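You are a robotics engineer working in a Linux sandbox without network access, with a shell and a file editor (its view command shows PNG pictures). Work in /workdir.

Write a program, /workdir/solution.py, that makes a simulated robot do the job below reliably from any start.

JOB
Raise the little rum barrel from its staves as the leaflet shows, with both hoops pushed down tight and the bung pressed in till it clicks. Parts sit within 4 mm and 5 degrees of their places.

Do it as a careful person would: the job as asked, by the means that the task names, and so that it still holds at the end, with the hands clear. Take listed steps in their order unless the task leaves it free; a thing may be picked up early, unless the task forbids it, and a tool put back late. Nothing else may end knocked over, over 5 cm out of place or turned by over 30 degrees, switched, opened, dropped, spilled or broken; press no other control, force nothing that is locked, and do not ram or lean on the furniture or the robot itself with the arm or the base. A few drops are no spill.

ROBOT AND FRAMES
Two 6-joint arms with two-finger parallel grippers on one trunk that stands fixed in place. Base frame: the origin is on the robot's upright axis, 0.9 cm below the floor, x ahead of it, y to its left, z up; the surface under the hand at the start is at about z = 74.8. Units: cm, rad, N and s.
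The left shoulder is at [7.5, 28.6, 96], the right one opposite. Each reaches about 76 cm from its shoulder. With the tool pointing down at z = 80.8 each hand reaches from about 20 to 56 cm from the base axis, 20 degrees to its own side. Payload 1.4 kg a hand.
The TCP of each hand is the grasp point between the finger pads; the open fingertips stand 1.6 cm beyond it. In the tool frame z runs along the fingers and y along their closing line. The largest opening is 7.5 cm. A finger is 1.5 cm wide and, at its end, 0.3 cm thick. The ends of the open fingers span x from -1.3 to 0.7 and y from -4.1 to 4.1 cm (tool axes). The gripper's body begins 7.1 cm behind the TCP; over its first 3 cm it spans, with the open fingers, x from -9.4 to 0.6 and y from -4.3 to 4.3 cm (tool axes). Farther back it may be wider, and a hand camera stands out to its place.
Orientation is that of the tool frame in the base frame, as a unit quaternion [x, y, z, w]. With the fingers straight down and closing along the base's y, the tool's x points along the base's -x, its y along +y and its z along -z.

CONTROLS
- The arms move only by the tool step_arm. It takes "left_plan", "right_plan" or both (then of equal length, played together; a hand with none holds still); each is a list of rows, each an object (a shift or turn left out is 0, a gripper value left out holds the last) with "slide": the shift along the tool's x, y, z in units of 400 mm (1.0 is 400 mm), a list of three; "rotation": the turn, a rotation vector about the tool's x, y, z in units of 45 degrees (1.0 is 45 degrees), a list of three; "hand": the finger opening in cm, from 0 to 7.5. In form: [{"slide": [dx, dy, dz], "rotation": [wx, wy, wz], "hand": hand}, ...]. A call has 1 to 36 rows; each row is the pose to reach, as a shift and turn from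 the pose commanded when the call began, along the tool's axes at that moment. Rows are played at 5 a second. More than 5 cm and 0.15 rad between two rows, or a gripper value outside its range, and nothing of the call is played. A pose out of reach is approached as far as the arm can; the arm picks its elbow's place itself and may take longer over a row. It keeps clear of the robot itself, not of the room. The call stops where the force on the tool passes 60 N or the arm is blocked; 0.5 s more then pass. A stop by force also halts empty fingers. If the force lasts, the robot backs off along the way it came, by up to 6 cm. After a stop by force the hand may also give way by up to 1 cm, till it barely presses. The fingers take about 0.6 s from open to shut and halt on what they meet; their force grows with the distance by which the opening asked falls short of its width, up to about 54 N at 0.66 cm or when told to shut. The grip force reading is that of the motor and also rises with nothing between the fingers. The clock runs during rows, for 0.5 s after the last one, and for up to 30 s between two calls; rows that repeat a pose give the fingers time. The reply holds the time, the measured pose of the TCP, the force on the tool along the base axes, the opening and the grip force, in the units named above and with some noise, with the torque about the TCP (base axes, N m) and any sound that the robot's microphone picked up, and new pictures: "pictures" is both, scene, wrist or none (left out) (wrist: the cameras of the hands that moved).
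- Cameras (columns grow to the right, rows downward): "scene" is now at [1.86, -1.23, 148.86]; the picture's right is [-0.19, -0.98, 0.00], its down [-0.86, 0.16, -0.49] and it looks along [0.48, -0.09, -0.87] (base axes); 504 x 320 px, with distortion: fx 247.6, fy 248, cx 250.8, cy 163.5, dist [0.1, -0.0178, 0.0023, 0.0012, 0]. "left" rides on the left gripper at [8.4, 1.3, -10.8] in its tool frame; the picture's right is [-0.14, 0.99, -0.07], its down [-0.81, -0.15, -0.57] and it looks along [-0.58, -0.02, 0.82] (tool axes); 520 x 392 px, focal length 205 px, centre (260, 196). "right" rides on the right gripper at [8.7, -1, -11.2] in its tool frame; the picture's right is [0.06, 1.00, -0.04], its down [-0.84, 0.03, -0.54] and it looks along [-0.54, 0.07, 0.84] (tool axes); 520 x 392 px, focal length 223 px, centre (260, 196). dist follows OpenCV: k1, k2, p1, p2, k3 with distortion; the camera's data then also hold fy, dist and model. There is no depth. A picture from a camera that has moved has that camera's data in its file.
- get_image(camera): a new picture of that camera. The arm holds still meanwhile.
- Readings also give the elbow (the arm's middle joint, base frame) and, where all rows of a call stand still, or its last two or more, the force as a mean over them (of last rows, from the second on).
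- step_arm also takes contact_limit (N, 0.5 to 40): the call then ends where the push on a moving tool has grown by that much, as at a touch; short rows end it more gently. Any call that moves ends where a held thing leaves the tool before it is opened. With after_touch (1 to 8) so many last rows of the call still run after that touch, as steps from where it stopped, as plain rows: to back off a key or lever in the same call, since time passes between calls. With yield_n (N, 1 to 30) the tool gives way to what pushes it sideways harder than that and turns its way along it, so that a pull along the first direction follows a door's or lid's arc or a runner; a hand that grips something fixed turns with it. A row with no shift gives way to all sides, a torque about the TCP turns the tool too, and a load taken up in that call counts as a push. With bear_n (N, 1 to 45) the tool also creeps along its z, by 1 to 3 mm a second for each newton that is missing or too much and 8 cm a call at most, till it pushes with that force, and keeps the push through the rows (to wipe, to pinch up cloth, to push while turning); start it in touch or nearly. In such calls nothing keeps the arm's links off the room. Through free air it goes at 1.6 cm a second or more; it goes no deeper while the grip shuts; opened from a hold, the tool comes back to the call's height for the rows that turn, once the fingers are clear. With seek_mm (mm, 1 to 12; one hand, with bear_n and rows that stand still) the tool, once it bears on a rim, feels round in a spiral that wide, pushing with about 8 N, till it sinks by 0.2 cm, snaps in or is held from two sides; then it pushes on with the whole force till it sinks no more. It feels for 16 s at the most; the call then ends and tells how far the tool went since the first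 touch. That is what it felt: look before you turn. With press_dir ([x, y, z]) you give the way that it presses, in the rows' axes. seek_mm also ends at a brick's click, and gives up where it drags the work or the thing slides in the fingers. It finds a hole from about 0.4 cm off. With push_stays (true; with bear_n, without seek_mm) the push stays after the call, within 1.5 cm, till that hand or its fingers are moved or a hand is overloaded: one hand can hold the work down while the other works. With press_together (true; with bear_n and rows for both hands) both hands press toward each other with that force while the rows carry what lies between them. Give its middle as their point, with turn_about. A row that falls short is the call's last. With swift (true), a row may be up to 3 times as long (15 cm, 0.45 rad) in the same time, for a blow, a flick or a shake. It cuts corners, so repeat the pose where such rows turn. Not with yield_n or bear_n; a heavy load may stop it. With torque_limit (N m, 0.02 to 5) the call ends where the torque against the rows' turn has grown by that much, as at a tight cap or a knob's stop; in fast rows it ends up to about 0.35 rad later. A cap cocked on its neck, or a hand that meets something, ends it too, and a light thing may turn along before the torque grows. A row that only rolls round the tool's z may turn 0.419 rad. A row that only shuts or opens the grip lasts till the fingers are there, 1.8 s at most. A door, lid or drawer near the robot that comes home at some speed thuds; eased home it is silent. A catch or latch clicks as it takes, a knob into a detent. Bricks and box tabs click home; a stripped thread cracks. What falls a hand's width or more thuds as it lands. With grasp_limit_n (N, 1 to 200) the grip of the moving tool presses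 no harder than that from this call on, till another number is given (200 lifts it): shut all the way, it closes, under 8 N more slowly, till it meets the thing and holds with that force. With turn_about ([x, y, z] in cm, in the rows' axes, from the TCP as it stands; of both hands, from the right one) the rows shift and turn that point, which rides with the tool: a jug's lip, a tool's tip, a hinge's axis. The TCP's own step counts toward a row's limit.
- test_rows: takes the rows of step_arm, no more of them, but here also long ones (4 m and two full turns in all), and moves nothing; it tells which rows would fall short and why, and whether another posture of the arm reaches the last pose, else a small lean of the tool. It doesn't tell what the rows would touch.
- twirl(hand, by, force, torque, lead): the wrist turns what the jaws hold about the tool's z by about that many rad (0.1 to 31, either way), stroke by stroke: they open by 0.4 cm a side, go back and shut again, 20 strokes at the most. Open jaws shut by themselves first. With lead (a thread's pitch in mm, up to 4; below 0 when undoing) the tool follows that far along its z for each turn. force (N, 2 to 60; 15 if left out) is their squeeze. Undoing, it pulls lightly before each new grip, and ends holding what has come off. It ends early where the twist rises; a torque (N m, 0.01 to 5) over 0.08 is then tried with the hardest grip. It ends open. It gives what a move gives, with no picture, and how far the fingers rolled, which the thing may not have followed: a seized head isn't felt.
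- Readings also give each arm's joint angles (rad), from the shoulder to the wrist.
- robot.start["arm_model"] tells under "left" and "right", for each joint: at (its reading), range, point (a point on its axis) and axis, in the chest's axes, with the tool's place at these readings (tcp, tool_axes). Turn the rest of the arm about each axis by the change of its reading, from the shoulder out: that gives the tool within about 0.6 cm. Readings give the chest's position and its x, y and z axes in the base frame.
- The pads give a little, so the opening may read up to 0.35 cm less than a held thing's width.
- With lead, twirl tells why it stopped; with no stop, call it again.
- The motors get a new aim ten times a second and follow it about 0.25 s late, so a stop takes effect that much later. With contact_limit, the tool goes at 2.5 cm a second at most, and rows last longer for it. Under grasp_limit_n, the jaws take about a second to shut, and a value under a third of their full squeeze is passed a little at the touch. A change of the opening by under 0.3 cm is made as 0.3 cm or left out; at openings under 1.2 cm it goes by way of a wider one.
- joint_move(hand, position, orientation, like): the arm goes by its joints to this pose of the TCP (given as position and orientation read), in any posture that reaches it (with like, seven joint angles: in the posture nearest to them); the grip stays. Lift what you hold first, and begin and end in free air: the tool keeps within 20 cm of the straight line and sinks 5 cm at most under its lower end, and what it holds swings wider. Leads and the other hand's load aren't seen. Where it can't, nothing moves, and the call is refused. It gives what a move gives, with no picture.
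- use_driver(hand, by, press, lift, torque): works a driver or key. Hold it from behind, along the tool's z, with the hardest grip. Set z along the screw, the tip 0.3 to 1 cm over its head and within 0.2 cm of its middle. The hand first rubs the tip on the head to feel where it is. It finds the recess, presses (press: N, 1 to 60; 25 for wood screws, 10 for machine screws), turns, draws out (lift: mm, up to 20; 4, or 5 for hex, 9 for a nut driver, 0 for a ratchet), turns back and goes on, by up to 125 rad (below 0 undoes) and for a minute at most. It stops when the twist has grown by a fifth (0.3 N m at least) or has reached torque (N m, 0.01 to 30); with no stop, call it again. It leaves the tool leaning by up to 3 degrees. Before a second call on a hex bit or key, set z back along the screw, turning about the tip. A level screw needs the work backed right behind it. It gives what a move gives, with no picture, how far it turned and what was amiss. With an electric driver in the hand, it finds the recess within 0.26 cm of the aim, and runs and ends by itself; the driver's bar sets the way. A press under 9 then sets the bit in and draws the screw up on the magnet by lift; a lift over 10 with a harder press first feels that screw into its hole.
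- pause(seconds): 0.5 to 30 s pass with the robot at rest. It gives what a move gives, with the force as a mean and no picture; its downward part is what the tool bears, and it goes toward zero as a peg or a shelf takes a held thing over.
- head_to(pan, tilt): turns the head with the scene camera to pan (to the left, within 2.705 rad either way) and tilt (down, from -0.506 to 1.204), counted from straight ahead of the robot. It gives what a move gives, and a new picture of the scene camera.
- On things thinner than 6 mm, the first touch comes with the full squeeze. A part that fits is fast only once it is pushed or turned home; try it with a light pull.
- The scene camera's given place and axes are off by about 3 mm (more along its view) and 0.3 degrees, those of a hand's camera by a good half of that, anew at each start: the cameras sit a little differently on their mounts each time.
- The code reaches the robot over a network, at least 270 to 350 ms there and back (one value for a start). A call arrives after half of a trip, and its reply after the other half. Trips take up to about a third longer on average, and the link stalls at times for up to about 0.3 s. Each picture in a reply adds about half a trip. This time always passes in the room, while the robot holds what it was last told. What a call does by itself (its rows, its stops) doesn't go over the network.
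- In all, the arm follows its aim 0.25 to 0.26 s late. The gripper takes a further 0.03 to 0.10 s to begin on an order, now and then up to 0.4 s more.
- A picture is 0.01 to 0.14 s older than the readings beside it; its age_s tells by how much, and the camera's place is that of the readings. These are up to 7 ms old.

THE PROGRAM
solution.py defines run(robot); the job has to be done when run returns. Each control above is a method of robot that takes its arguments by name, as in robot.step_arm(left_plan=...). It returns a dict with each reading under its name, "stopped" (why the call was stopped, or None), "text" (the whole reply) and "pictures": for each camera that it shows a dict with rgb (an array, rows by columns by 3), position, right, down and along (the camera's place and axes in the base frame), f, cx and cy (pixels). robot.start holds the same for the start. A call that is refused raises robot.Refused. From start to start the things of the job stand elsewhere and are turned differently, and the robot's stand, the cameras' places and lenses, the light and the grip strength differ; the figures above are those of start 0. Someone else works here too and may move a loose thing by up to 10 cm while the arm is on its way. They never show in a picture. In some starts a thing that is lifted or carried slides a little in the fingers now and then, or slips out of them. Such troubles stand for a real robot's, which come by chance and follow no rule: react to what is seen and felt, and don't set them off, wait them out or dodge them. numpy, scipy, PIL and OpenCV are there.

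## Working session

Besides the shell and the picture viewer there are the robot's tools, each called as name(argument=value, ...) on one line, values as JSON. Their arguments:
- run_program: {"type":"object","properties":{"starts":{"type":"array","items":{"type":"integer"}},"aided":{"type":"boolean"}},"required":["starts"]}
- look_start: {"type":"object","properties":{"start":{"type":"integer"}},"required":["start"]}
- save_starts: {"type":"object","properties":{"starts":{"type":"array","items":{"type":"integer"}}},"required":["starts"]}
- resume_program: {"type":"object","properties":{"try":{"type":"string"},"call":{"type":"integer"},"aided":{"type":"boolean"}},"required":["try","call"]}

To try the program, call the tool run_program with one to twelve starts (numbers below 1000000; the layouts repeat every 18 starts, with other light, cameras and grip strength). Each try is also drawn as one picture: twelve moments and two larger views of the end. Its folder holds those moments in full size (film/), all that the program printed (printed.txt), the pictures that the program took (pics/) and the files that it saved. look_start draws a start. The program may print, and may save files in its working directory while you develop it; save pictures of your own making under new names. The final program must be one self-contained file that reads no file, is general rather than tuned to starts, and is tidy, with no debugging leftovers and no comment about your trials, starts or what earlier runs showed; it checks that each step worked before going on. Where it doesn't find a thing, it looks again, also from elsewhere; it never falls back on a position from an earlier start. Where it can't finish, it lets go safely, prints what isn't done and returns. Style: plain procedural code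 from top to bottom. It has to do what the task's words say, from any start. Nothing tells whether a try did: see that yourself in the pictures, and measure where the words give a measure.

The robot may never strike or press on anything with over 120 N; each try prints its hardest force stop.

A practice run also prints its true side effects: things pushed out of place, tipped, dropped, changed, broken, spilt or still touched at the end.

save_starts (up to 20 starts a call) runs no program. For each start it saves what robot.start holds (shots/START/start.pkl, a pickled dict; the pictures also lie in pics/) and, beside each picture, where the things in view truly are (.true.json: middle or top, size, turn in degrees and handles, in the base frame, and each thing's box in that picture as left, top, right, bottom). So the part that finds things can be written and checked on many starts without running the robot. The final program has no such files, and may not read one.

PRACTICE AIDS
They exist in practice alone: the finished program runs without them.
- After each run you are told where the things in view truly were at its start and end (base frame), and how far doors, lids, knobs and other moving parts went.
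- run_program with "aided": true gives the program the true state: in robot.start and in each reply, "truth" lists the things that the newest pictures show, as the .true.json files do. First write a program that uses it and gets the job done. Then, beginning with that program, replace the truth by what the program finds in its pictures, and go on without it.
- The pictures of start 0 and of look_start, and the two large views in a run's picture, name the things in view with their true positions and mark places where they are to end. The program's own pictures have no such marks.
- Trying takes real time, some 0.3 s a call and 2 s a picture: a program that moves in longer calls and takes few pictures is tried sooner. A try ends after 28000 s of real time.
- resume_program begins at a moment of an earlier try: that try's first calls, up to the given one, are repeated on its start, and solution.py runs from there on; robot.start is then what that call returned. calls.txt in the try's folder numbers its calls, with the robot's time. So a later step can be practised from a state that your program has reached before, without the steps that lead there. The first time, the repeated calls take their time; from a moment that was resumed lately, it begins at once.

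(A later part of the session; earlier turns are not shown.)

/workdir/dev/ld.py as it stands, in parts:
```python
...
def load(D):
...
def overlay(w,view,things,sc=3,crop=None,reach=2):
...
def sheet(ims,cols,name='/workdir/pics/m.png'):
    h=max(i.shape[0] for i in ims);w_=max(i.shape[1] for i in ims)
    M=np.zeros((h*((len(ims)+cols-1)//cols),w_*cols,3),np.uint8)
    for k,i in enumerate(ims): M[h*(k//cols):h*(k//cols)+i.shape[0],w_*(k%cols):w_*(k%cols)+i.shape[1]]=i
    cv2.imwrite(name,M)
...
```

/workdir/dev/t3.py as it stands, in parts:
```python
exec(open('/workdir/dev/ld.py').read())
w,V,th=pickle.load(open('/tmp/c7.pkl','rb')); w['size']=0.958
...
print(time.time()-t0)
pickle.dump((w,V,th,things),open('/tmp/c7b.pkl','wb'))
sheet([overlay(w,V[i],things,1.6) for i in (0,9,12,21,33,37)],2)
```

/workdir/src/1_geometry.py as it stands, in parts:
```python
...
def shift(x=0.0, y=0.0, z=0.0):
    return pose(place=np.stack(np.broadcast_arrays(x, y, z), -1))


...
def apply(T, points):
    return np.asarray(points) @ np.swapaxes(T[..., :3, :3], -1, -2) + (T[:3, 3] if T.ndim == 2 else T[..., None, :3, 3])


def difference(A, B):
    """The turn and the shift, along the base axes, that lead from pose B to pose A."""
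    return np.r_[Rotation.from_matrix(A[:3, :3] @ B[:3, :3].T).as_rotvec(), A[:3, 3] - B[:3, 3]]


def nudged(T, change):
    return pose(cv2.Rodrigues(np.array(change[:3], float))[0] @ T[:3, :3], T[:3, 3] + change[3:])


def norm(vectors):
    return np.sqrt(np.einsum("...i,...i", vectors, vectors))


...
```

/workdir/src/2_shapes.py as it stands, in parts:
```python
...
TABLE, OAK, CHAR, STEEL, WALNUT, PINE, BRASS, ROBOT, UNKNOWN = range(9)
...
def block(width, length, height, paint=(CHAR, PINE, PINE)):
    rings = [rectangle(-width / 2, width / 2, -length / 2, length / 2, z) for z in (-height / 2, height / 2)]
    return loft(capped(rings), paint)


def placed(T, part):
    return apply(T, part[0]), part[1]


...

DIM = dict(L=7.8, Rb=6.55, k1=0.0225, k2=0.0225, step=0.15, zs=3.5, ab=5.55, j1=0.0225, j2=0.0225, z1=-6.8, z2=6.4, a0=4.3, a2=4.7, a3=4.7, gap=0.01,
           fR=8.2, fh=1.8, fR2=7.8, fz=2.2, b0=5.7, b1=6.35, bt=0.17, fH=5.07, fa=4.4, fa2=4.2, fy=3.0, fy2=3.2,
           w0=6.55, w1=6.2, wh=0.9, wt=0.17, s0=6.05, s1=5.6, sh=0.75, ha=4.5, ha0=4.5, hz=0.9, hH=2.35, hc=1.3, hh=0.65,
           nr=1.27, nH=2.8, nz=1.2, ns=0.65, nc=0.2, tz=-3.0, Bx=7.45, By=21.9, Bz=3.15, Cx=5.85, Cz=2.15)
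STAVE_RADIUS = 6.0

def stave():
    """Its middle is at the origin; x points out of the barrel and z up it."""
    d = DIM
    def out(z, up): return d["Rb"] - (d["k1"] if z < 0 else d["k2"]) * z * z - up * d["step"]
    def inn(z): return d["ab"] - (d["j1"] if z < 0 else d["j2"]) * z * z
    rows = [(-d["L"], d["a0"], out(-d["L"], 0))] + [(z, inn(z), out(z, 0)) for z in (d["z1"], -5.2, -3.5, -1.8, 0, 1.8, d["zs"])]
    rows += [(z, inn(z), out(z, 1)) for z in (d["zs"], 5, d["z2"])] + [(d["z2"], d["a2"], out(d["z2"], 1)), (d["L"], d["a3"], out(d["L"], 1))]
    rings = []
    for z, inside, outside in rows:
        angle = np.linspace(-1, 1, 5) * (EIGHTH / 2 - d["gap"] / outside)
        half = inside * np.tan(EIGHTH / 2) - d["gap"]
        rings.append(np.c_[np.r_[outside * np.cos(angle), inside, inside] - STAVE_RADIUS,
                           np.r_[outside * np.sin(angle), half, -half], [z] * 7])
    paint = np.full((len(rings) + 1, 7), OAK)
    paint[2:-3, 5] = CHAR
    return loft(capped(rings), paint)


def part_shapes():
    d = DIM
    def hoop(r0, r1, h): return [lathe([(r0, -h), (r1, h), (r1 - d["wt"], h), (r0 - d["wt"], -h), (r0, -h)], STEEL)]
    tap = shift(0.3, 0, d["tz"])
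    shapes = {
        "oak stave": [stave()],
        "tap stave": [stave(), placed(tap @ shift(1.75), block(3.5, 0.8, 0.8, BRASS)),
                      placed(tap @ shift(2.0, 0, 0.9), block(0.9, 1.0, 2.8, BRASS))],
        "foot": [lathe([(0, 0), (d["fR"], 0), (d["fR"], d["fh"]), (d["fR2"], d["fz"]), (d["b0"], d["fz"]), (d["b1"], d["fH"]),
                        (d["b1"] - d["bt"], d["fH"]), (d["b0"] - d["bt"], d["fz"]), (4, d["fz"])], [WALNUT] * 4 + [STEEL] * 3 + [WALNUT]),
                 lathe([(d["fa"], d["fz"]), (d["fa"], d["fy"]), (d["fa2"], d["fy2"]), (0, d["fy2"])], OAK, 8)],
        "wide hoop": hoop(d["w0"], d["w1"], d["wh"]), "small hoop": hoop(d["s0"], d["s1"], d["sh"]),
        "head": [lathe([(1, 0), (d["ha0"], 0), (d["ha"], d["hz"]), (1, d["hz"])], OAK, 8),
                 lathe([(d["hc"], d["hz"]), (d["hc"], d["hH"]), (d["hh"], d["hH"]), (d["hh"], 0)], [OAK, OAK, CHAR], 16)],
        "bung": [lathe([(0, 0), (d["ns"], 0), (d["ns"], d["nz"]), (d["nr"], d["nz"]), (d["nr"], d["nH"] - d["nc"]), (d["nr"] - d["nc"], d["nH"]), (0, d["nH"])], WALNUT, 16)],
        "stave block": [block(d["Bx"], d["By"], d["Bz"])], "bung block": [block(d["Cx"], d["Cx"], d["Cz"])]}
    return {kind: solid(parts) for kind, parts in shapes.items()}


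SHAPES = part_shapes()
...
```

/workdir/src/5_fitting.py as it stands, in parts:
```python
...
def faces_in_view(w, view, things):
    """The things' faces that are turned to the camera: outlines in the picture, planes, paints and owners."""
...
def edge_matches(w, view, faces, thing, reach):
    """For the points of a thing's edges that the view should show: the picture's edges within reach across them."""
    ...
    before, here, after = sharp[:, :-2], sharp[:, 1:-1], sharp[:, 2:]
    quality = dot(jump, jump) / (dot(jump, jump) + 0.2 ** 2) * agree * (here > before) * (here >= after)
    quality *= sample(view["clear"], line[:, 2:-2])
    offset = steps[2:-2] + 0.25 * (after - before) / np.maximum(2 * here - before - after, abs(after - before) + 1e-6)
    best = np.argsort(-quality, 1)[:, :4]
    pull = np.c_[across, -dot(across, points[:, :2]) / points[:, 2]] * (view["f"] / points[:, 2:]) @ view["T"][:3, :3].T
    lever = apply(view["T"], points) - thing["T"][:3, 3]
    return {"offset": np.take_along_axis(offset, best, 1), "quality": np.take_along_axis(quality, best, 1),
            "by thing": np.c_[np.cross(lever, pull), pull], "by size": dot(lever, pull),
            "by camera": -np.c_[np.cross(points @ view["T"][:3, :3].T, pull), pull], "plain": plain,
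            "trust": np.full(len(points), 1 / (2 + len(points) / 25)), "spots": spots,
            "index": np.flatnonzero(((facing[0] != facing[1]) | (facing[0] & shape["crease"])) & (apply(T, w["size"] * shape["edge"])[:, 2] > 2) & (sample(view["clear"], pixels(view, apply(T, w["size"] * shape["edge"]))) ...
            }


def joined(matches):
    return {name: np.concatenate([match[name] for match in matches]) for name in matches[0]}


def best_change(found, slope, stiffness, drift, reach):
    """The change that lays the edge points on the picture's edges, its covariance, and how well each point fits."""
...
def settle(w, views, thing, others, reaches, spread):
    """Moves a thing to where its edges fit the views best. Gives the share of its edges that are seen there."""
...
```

View /workdir/pics/m.png

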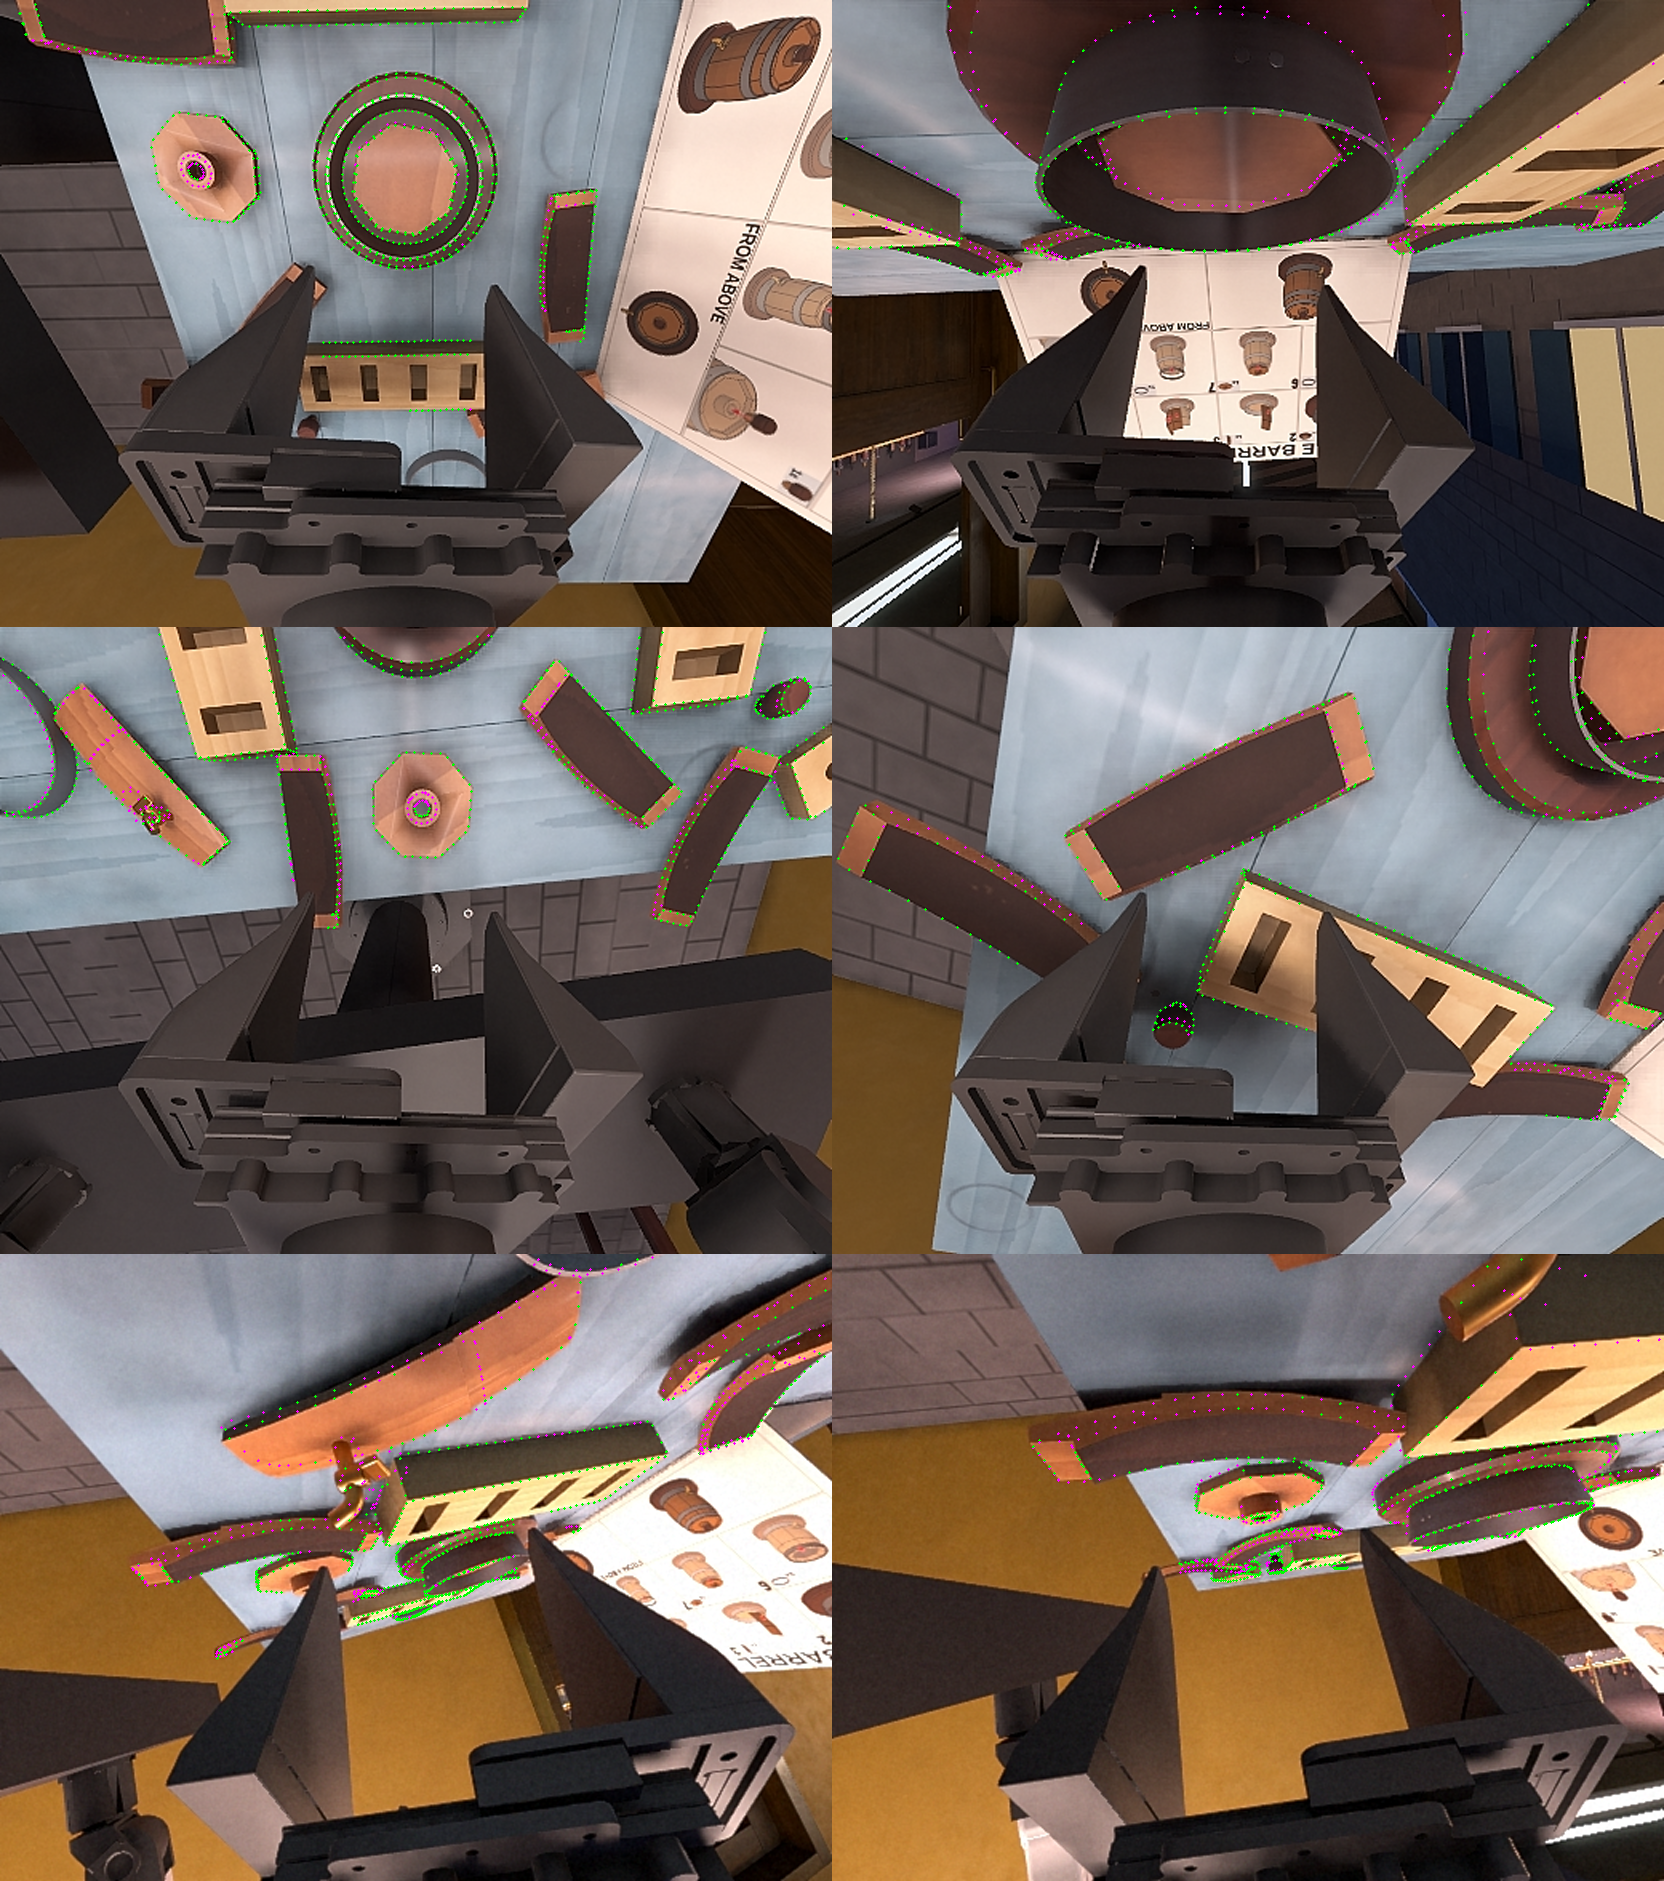

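```bash
cd /workdir && python3 - <<'E'
s=open('src/2_shapes.py').read()
s=s.replace('''* z * z - up * d["step"]''','''* z * z - up * d["step"] + d["k3"] * z + d["k4"] * z ** 4 / 60''').replace('''d["j2"]) * z * z''','''d["j2"]) * z * z + d["j3"] * z + d["j4"] * z ** 4 / 60''').replace('ab=5.55','ab=5.3, k3=0., k4=0., j3=0., j4=0.').replace('j1=0.0225, j2=0.0225','j1=0.021, j2=0.021')
open('src/2_shapes.py','w').write(s)
E
cat > dev/t4.py <<'E'
exec(open('/workdir/dev/ld.py').read())
import scipy.sparse as sp
w,V,th,things=pickle.load(open('/tmp/c7b.pkl','rb'))
for t in things:
    if t['kind']=='small hoop': t['T']=shift(t['T'][0,3],t['T'][1,3],75.4); settle(w,V,t,[],[12,8,5,3],[.01]*3+[2,2,.1])
names=list(DIM); D0=np.array([DIM[n] for n in names]); sd=np.array([0.005 if n in('k1','k2','j1','j2','k4','j4') else 0.02 if n in ('k3','j3') else 1e-4 if n in('gap','tz') else 0.01 if n in ('fR','By') else .3 for n in names])
C0=[v['T'] for v in V]; n=6*len(V)+6*len(things)+len(names)
for reach in [8,8,6,6,4,4,3,3,3,2,2,2]:
    SHAPES.update(part_shapes()); dS=[]
    for nm in names:
        DIM[nm]+=1e-8; dS.append(part_shapes()); DIM[nm]-=1e-8
    dE={k:np.stack([(d[k]['edge']-SHAPES[k]['edge'])*1e8 for d in dS],-1) for k in SHAPES}
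    ms=[];J=[]
    for i,v in enumerate(V):
        F=faces_in_view(w,v,things)
        for j,t in enumerate(things):
            if norm(t['T'][:3,3]-v['T'][:3,3])>(45 if 'block' in t['kind'] else 33): continue
            m=edge_matches(w,v,F,t,reach)
            if not m: continue
            S=np.zeros((len(m['trust']),n),np.float64); S[:,6*i:6*i+6]=m['by camera']; S[:,6*(len(V)+j):6*(len(V)+j)+6]=m['by thing']
            S[:,-len(names):]=np.einsum('ni,nip->np',m['by thing'][:,3:]@t['T'][:3,:3]*w['size'],dE[t['kind']][m['index']]); ms.append(m);J.append(S)
    drift=np.r_[np.concatenate([difference(v['T'],c) for v,c in zip(V,C0)]),np.zeros(6*len(things)),np.array([DIM[k] for k in names])-D0]
    ch,db,fits=best_change(joined(ms),np.concatenate(J),np.diag(np.r_[np.tile([.01]*3+[.5]*3,len(V)),np.tile([.05]*3+[1]*3,len(things)),sd]**-2.),drift,reach)
    for i,x in enumerate(V+things): x['T']=nudged(x['T'],ch[6*i:6*i+6])
    for k,c in zip(names,ch[-len(names):]): DIM[k]+=c
    print(reach,len(fits),np.mean(fits>.1))
SHAPES.update(part_shapes())
print(', '.join(f'{k}={DIM[k]:.4f}' if k[0] in 'kj' else f'{k}={DIM[k]:.2f}' for k in names))
pickle.dump((w,V,th,things,DIM),open('/tmp/c7c.pkl','wb'))
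P=lambda i:things[i]['T'][:3,3]
sheet([overlay(w,V[i],things,3,(P(j)+[0,0,h],(800,400))) for i,j,h in ((9,0,3),(7,0,3),(15,11,1),(21,6,0),(33,1,0),(37,3,0),(43,9,0),(19,12,1))],2)
E
time python3 dev/t4.py
```

```text
Traceback (most recent call last):
  File "/workdir/dev/t4.py", line 12, in <module>
    dE={k:np.stack([(d[k]['edge']-SHAPES[k]['edge'])*1e8 for d in dS],-1) for k in SHAPES}
                     ~~~~~~~~~~~~^~~~~~~~~~~~~~~~~~
ValueError: operands could not be broadcast together with shapes (324,3) (320,3) 

real	0m1.065s
user	0m0.802s
sys	0m0.201s
```

View /workdir/pics/m.png

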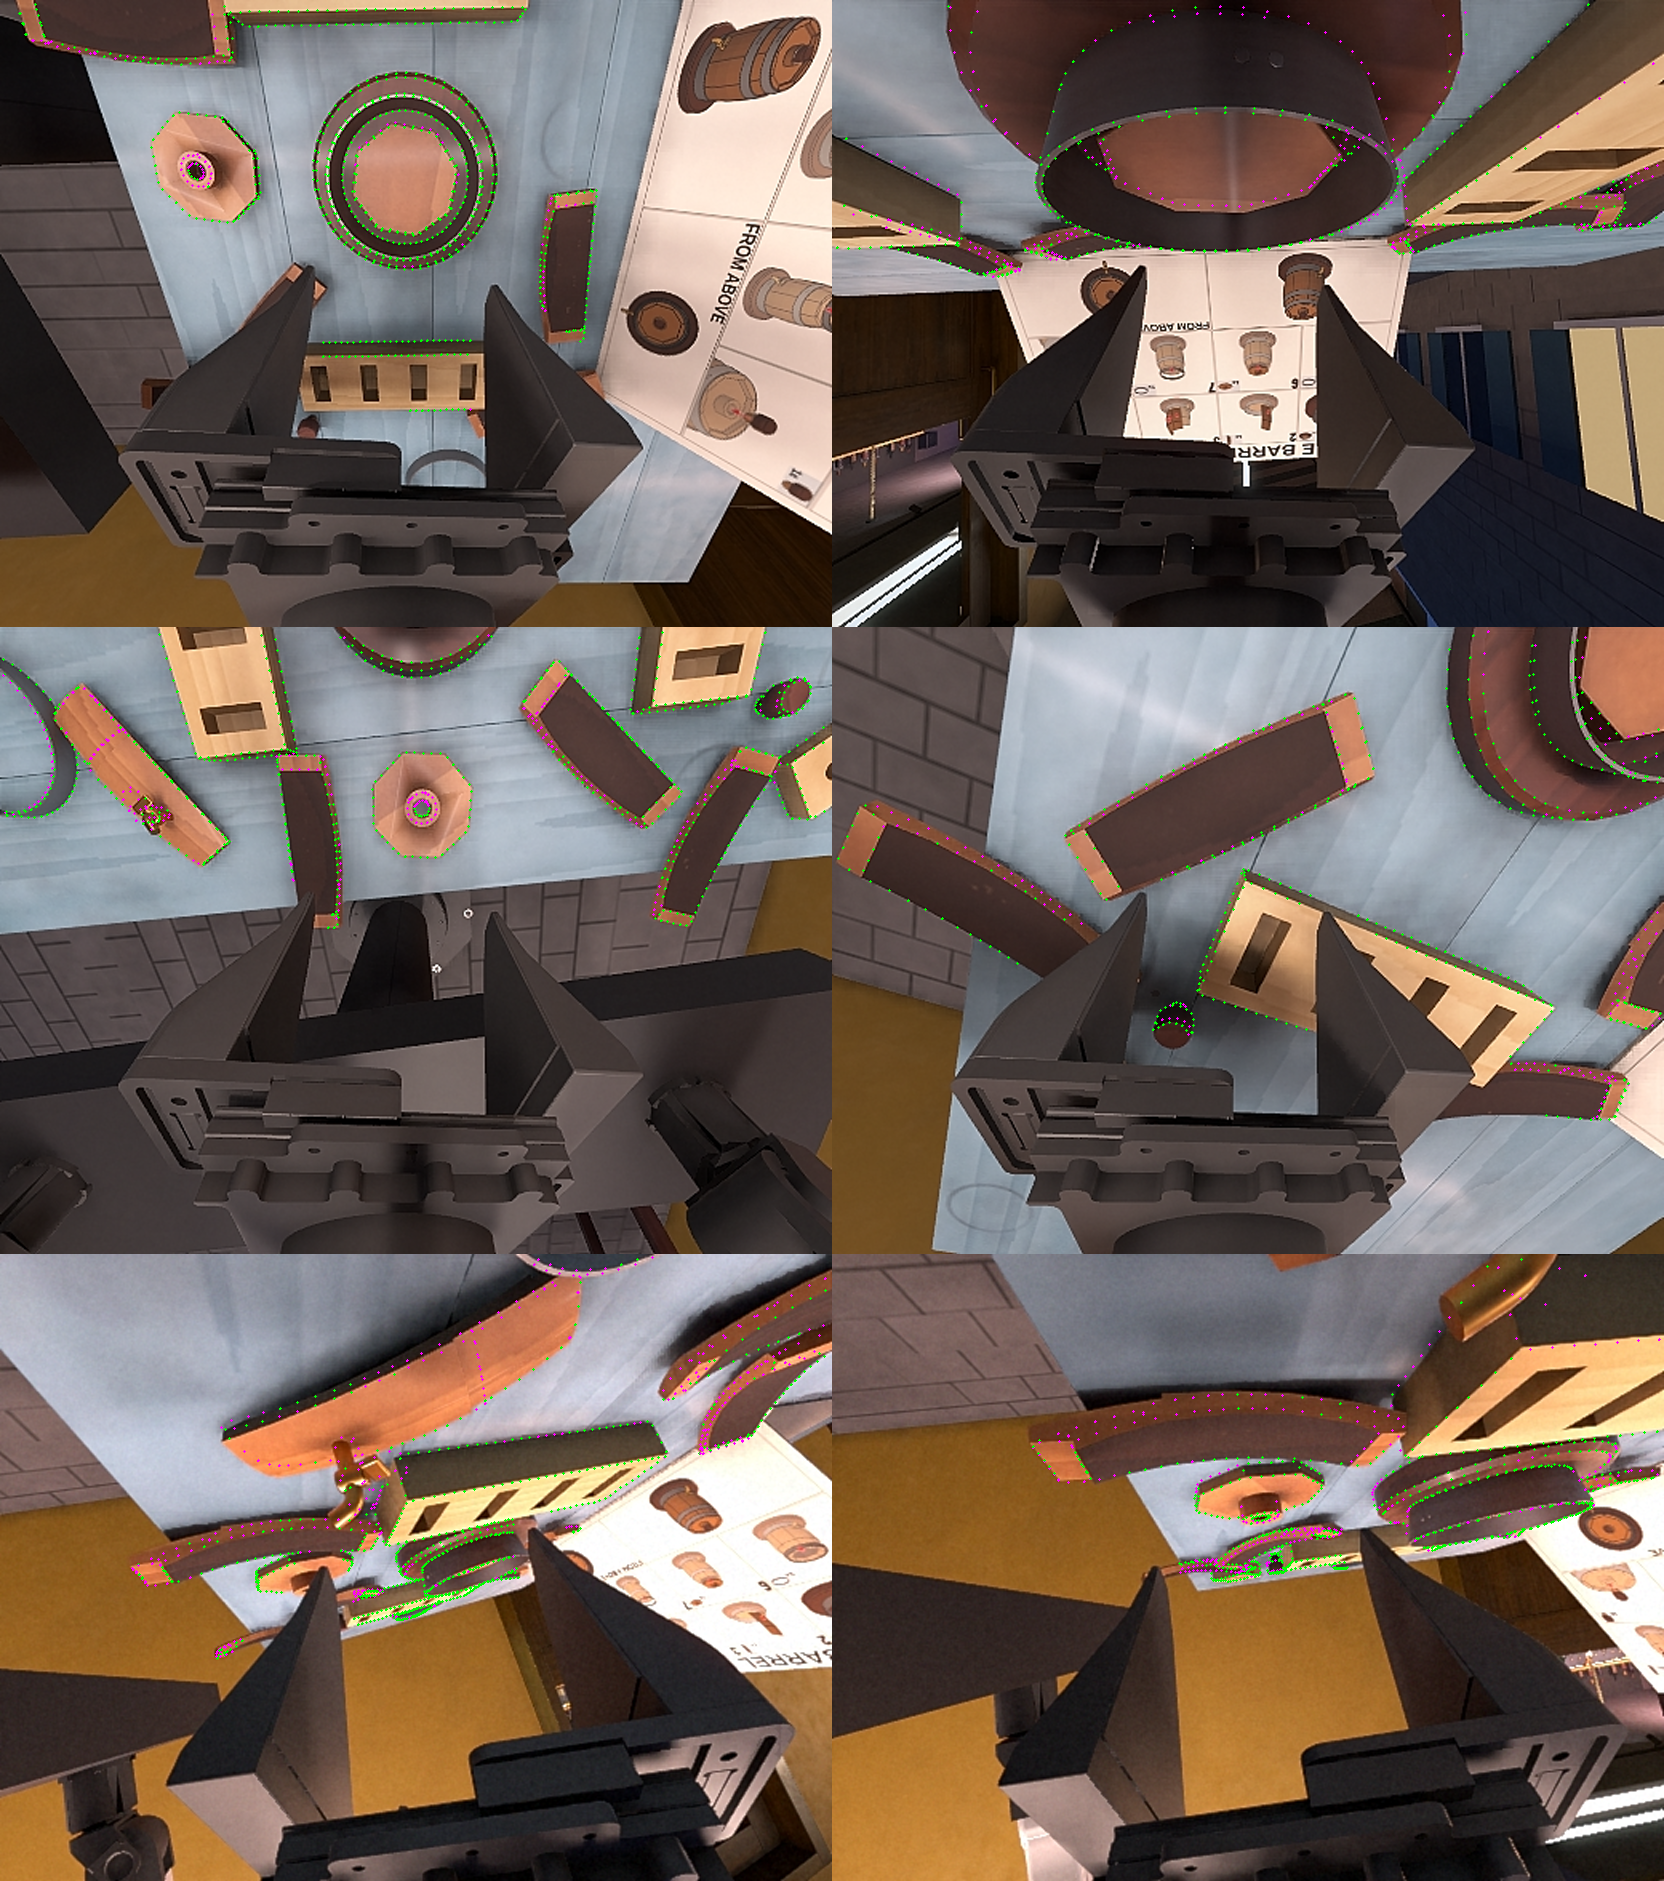

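```bash
cd /workdir && rm pics/m.png; sed -i 's/^names=list(DIM);/for k in DIM: DIM[k]+=np.random.rand()*1e-4\nnames=list(DIM);/' dev/t4.py; time python3 dev/t4.py
```

```text
8 13013 0.9664950434181203
8 13253 0.9723836112578285
6 12982 0.9674164227391773
6 13036 0.9674746854863455
4 13060 0.9481623277182236
4 12934 0.9501314365238905
3 12985 0.9286099345398536
3 12961 0.928169122752874
3 13010 0.9275172943889316
2 12977 0.9281806272636203
2 12969 0.9278278972935462
2 12969 0.9283676459248978
L=7.86, Rb=6.58, k1=0.0164, k2=0.0201, step=0.11, zs=2.80, ab=5.28, k3=0.0194, k4=0.0015, j3=-0.0118, j4=-0.0059, j1=0.0188, j2=0.0214, z1=-6.68, z2=6.30, a0=4.32, a2=4.53, a3=4.56, gap=0.01, fR=8.20, fh=1.76, fR2=7.81, fz=2.07, b0=5.59, b1=6.11, bt=0.00, fH=4.92, fa=4.23, fa2=4.24, fy=3.06, fy2=3.32, w0=6.50, w1=6.15, wh=0.92, wt=-0.00, s0=6.00, s1=5.56, sh=0.81, ha=4.47, ha0=4.51, hz=0.79, hH=2.23, hc=1.56, hh=0.77, nr=1.20, nH=2.78, nz=1.23, ns=0.39, nc=0.03, tz=-3.00, Bx=7.44, By=21.90, Bz=2.97, Cx=5.87, Cz=2.02
real	0m13.467s
user	0m12.946s
sys	0m0.519s
```

View /workdir/pics/m.png

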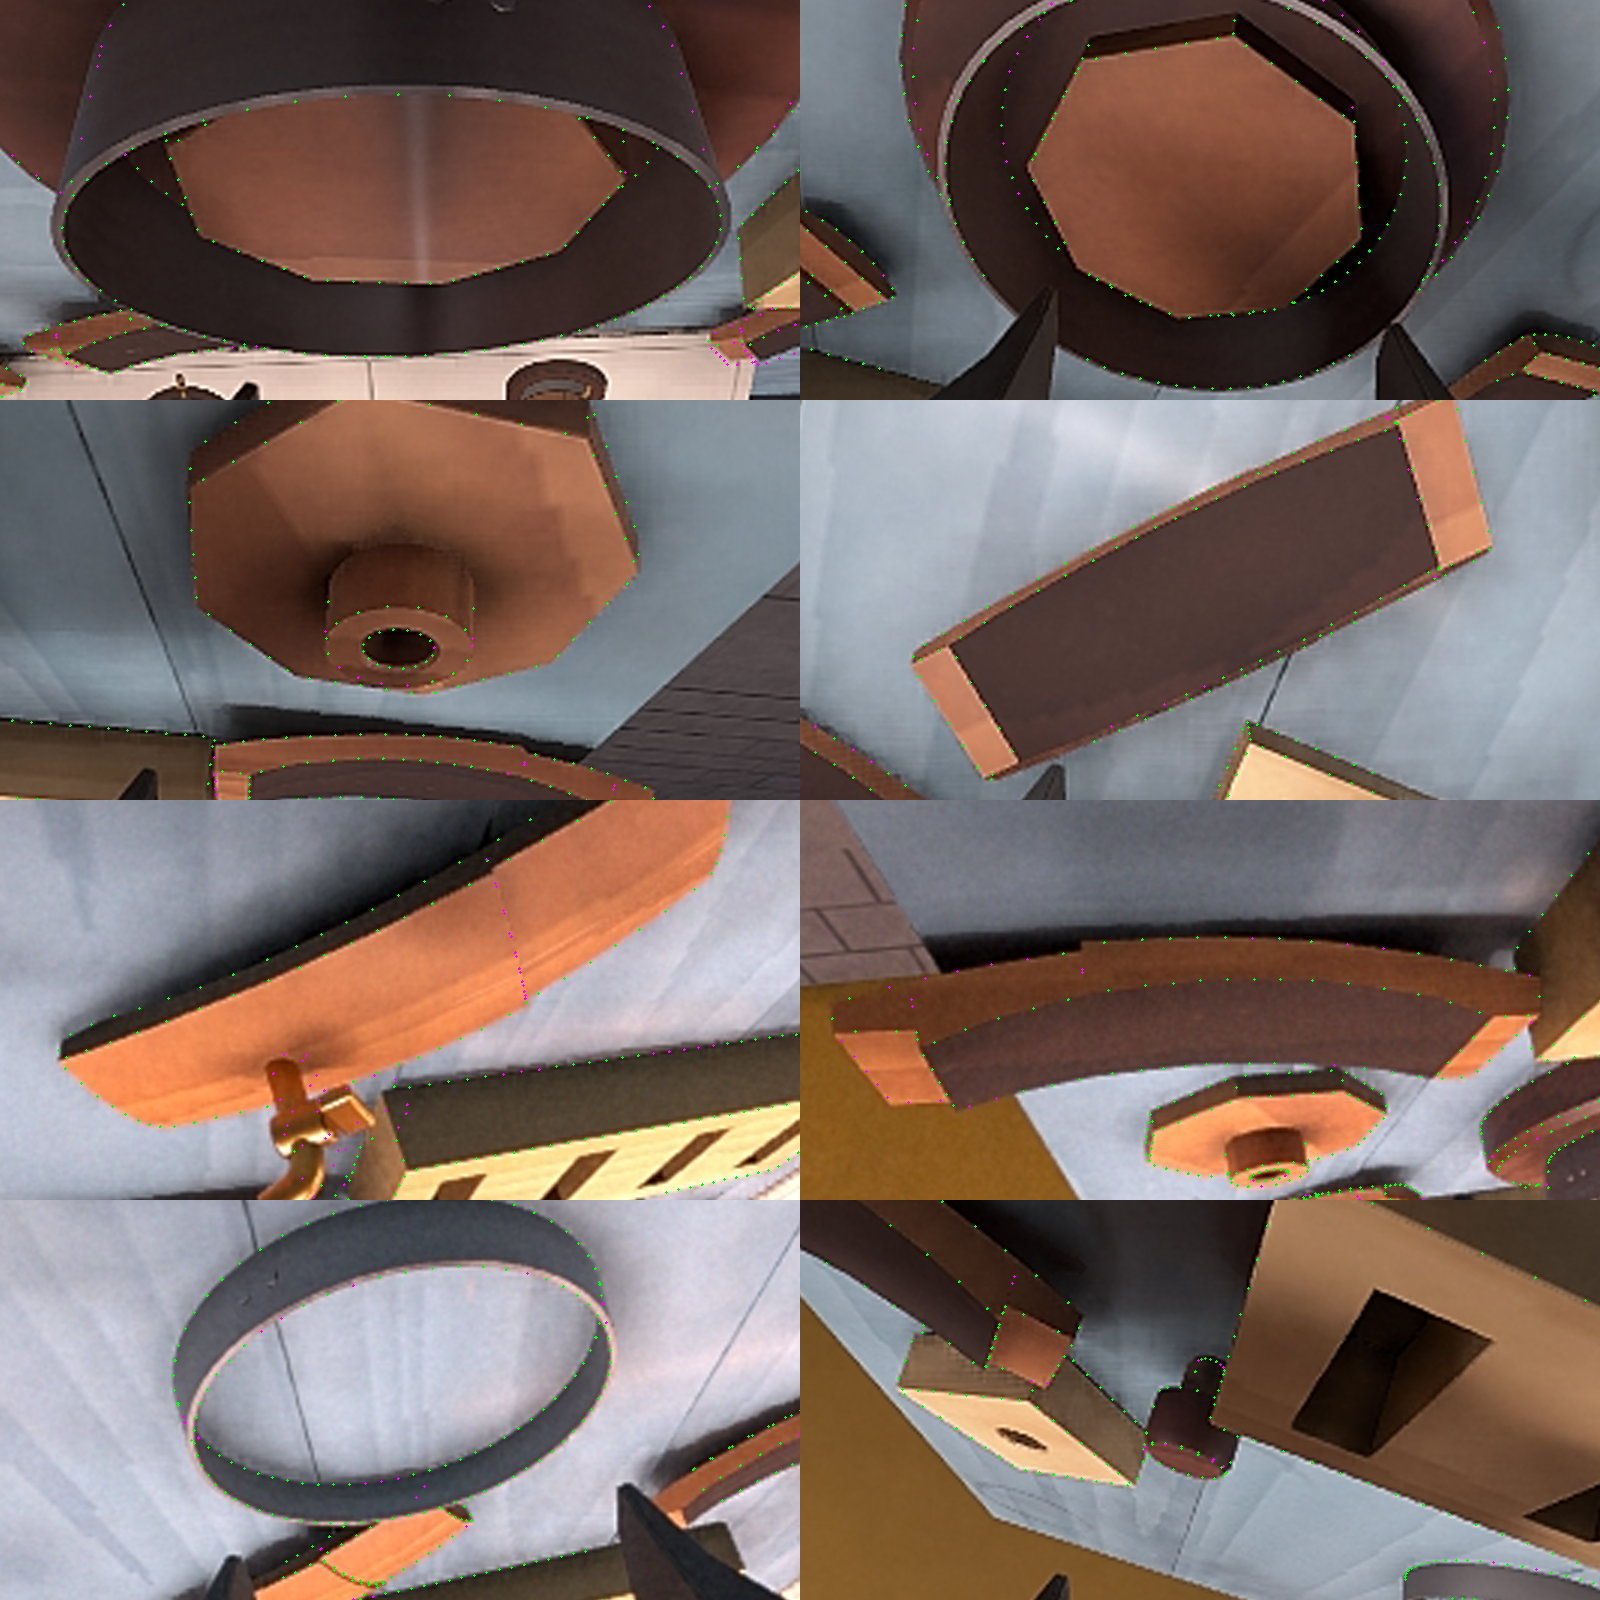

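```bash
cd /workdir && python3 - <<'E'
import re
s=open('src/2_shapes.py').read()
a=s.index('DIM = dict'); b=s.index('STAVE_RADIUS =')
s=s[:a]+'DIM = dict(L=7.86, Rb=6.58, k1=0.0164, k2=0.0201, step=0.11, zs=2.80, ab=5.28, k3=0.0194, k4=0.0015, j3=-0.0118, j4=-0.0059, j1=0.0188, j2=0.0214, z1=-6.68, z2=6.30, a0=4.32, a2=4.53, a3=4.56, gap=0.01, fR=8.20, fh=1.76, fR2=7.81, fz=2.07, b0=5.75, b1=6.3, bt=0.19, fH=4.92, fa=4.23, fa2=4.24, fy=3.06, fy2=3.32, w0=6.56, w1=6.22, wh=0.88, wt=0.17, s0=6.05, s1=5.63, sh=0.75, ha=4.47, ha0=4.51, hz=0.79, hH=2.23, hc=1.56, hh=0.77, nr=1.26, nH=2.78, nz=1.23, ns=0.55, nc=0.2, tz=-3.5, Bx=7.44, By=21.90, Bz=2.97, Cx=5.87, Cz=2.02, ch=0.1, zc=7.3)\n'+s[b:]
s=s.replace('(d["L"], d["a3"], out(d["L"], 1))]','(d["zc"], d["a2"], out(d["zc"], 1)), (d["L"], d["a3"], out(d["L"], 1) - d["ch"])]').replace('paint[2:-3, 5]','paint[2:-4, 5]')
s=s.replace('''placed(tap @ shift(1.75), block(3.5, 0.8, 0.8, BRASS)),
                      placed(tap @ shift(2.0, 0, 0.9), block(0.9, 1.0, 2.8, BRASS))]''','''placed(tap @ shift(1.4), block(2.8, 0.8, 0.8, BRASS)),
                      placed(tap @ shift(1.75, 0, 0.7), block(1.1, 1.4, 2.7, BRASS)), placed(tap @ shift(3.15, 0, -0.6), block(1.2, 0.8, 1.9, BRASS))]''')
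open('src/2_shapes.py','w').write(s)
s=open('dev/t4.py').read()
s=s.replace("things=pickle.load(open('/tmp/c7b.pkl','rb'))","things,_=pickle.load(open('/tmp/c7c.pkl','rb'))").replace("('gap','tz')","('gap','tz','bt','wt','zc','nc','fy')").replace("[8,8,6,6,4,4,3,3,3,2,2,2]","[3,2,2,1.5,1.5,1.5,1.5,1.5]").replace("open('/tmp/c7c.pkl','wb')","open('/tmp/c7d.pkl','wb')")
s=s.replace("    if t['kind']=='small hoop'","    if 0")
s=s[:s.index('sheet(')]+'''sheet([overlay(w,V[i],things,5,(apply(things[j]['T'],h),(500,400))) for i,j,h in ((33,1,[1.5,0,-3.5]),(35,1,[1.5,0,-3.5]),(33,1,[-.5,0,6]),(37,3,[-.5,0,6]),(19,8,[-.5,0,6]),(19,12,[0,0,1.4]))],3)
print(np.array([[t['T'][2,3],np.degrees(np.arccos(t['T'][2,2]))] for t in things]).T)
'''
open('dev/t4.py','w').write(s)
E
rm pics/m.png; python3 dev/t4.py | tail -4
```

```text
1.5 12541 0.9205804959732079
L=7.86, Rb=6.58, k1=0.0146, k2=0.0195, step=0.14, zs=2.76, ab=5.27, k3=0.0269, k4=0.0006, j3=-0.0106, j4=-0.0068, j1=0.0182, j2=0.0208, z1=-6.67, z2=6.28, a0=4.31, a2=4.55, a3=4.56, gap=0.01, fR=8.20, fh=1.77, fR2=7.82, fz=2.18, b0=5.72, b1=6.28, bt=0.19, fH=4.91, fa=4.20, fa2=4.24, fy=3.06, fy2=3.33, w0=6.53, w1=6.31, wh=0.87, wt=0.17, s0=6.08, s1=5.73, sh=0.73, ha=4.47, ha0=4.51, hz=0.78, hH=2.23, hc=1.56, hh=0.77, nr=1.26, nH=2.81, nz=1.33, ns=0.62, nc=0.20, tz=-3.50, Bx=7.43, By=21.90, Bz=2.97, Cx=5.88, Cz=2.04, ch=0.00, zc=7.30
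[[74.82 76.32 75.28 75.19 75.15 75.17 75.21 75.04 75.23 75.55 75.27 74.72 74.7  76.22 76.19 75.7 ]
 [ 0.11 89.42 90.35 90.71 90.79 90.89 90.96 86.82 91.08  0.23  0.22  0.22  1.64  0.25  0.01  0.49]]
```

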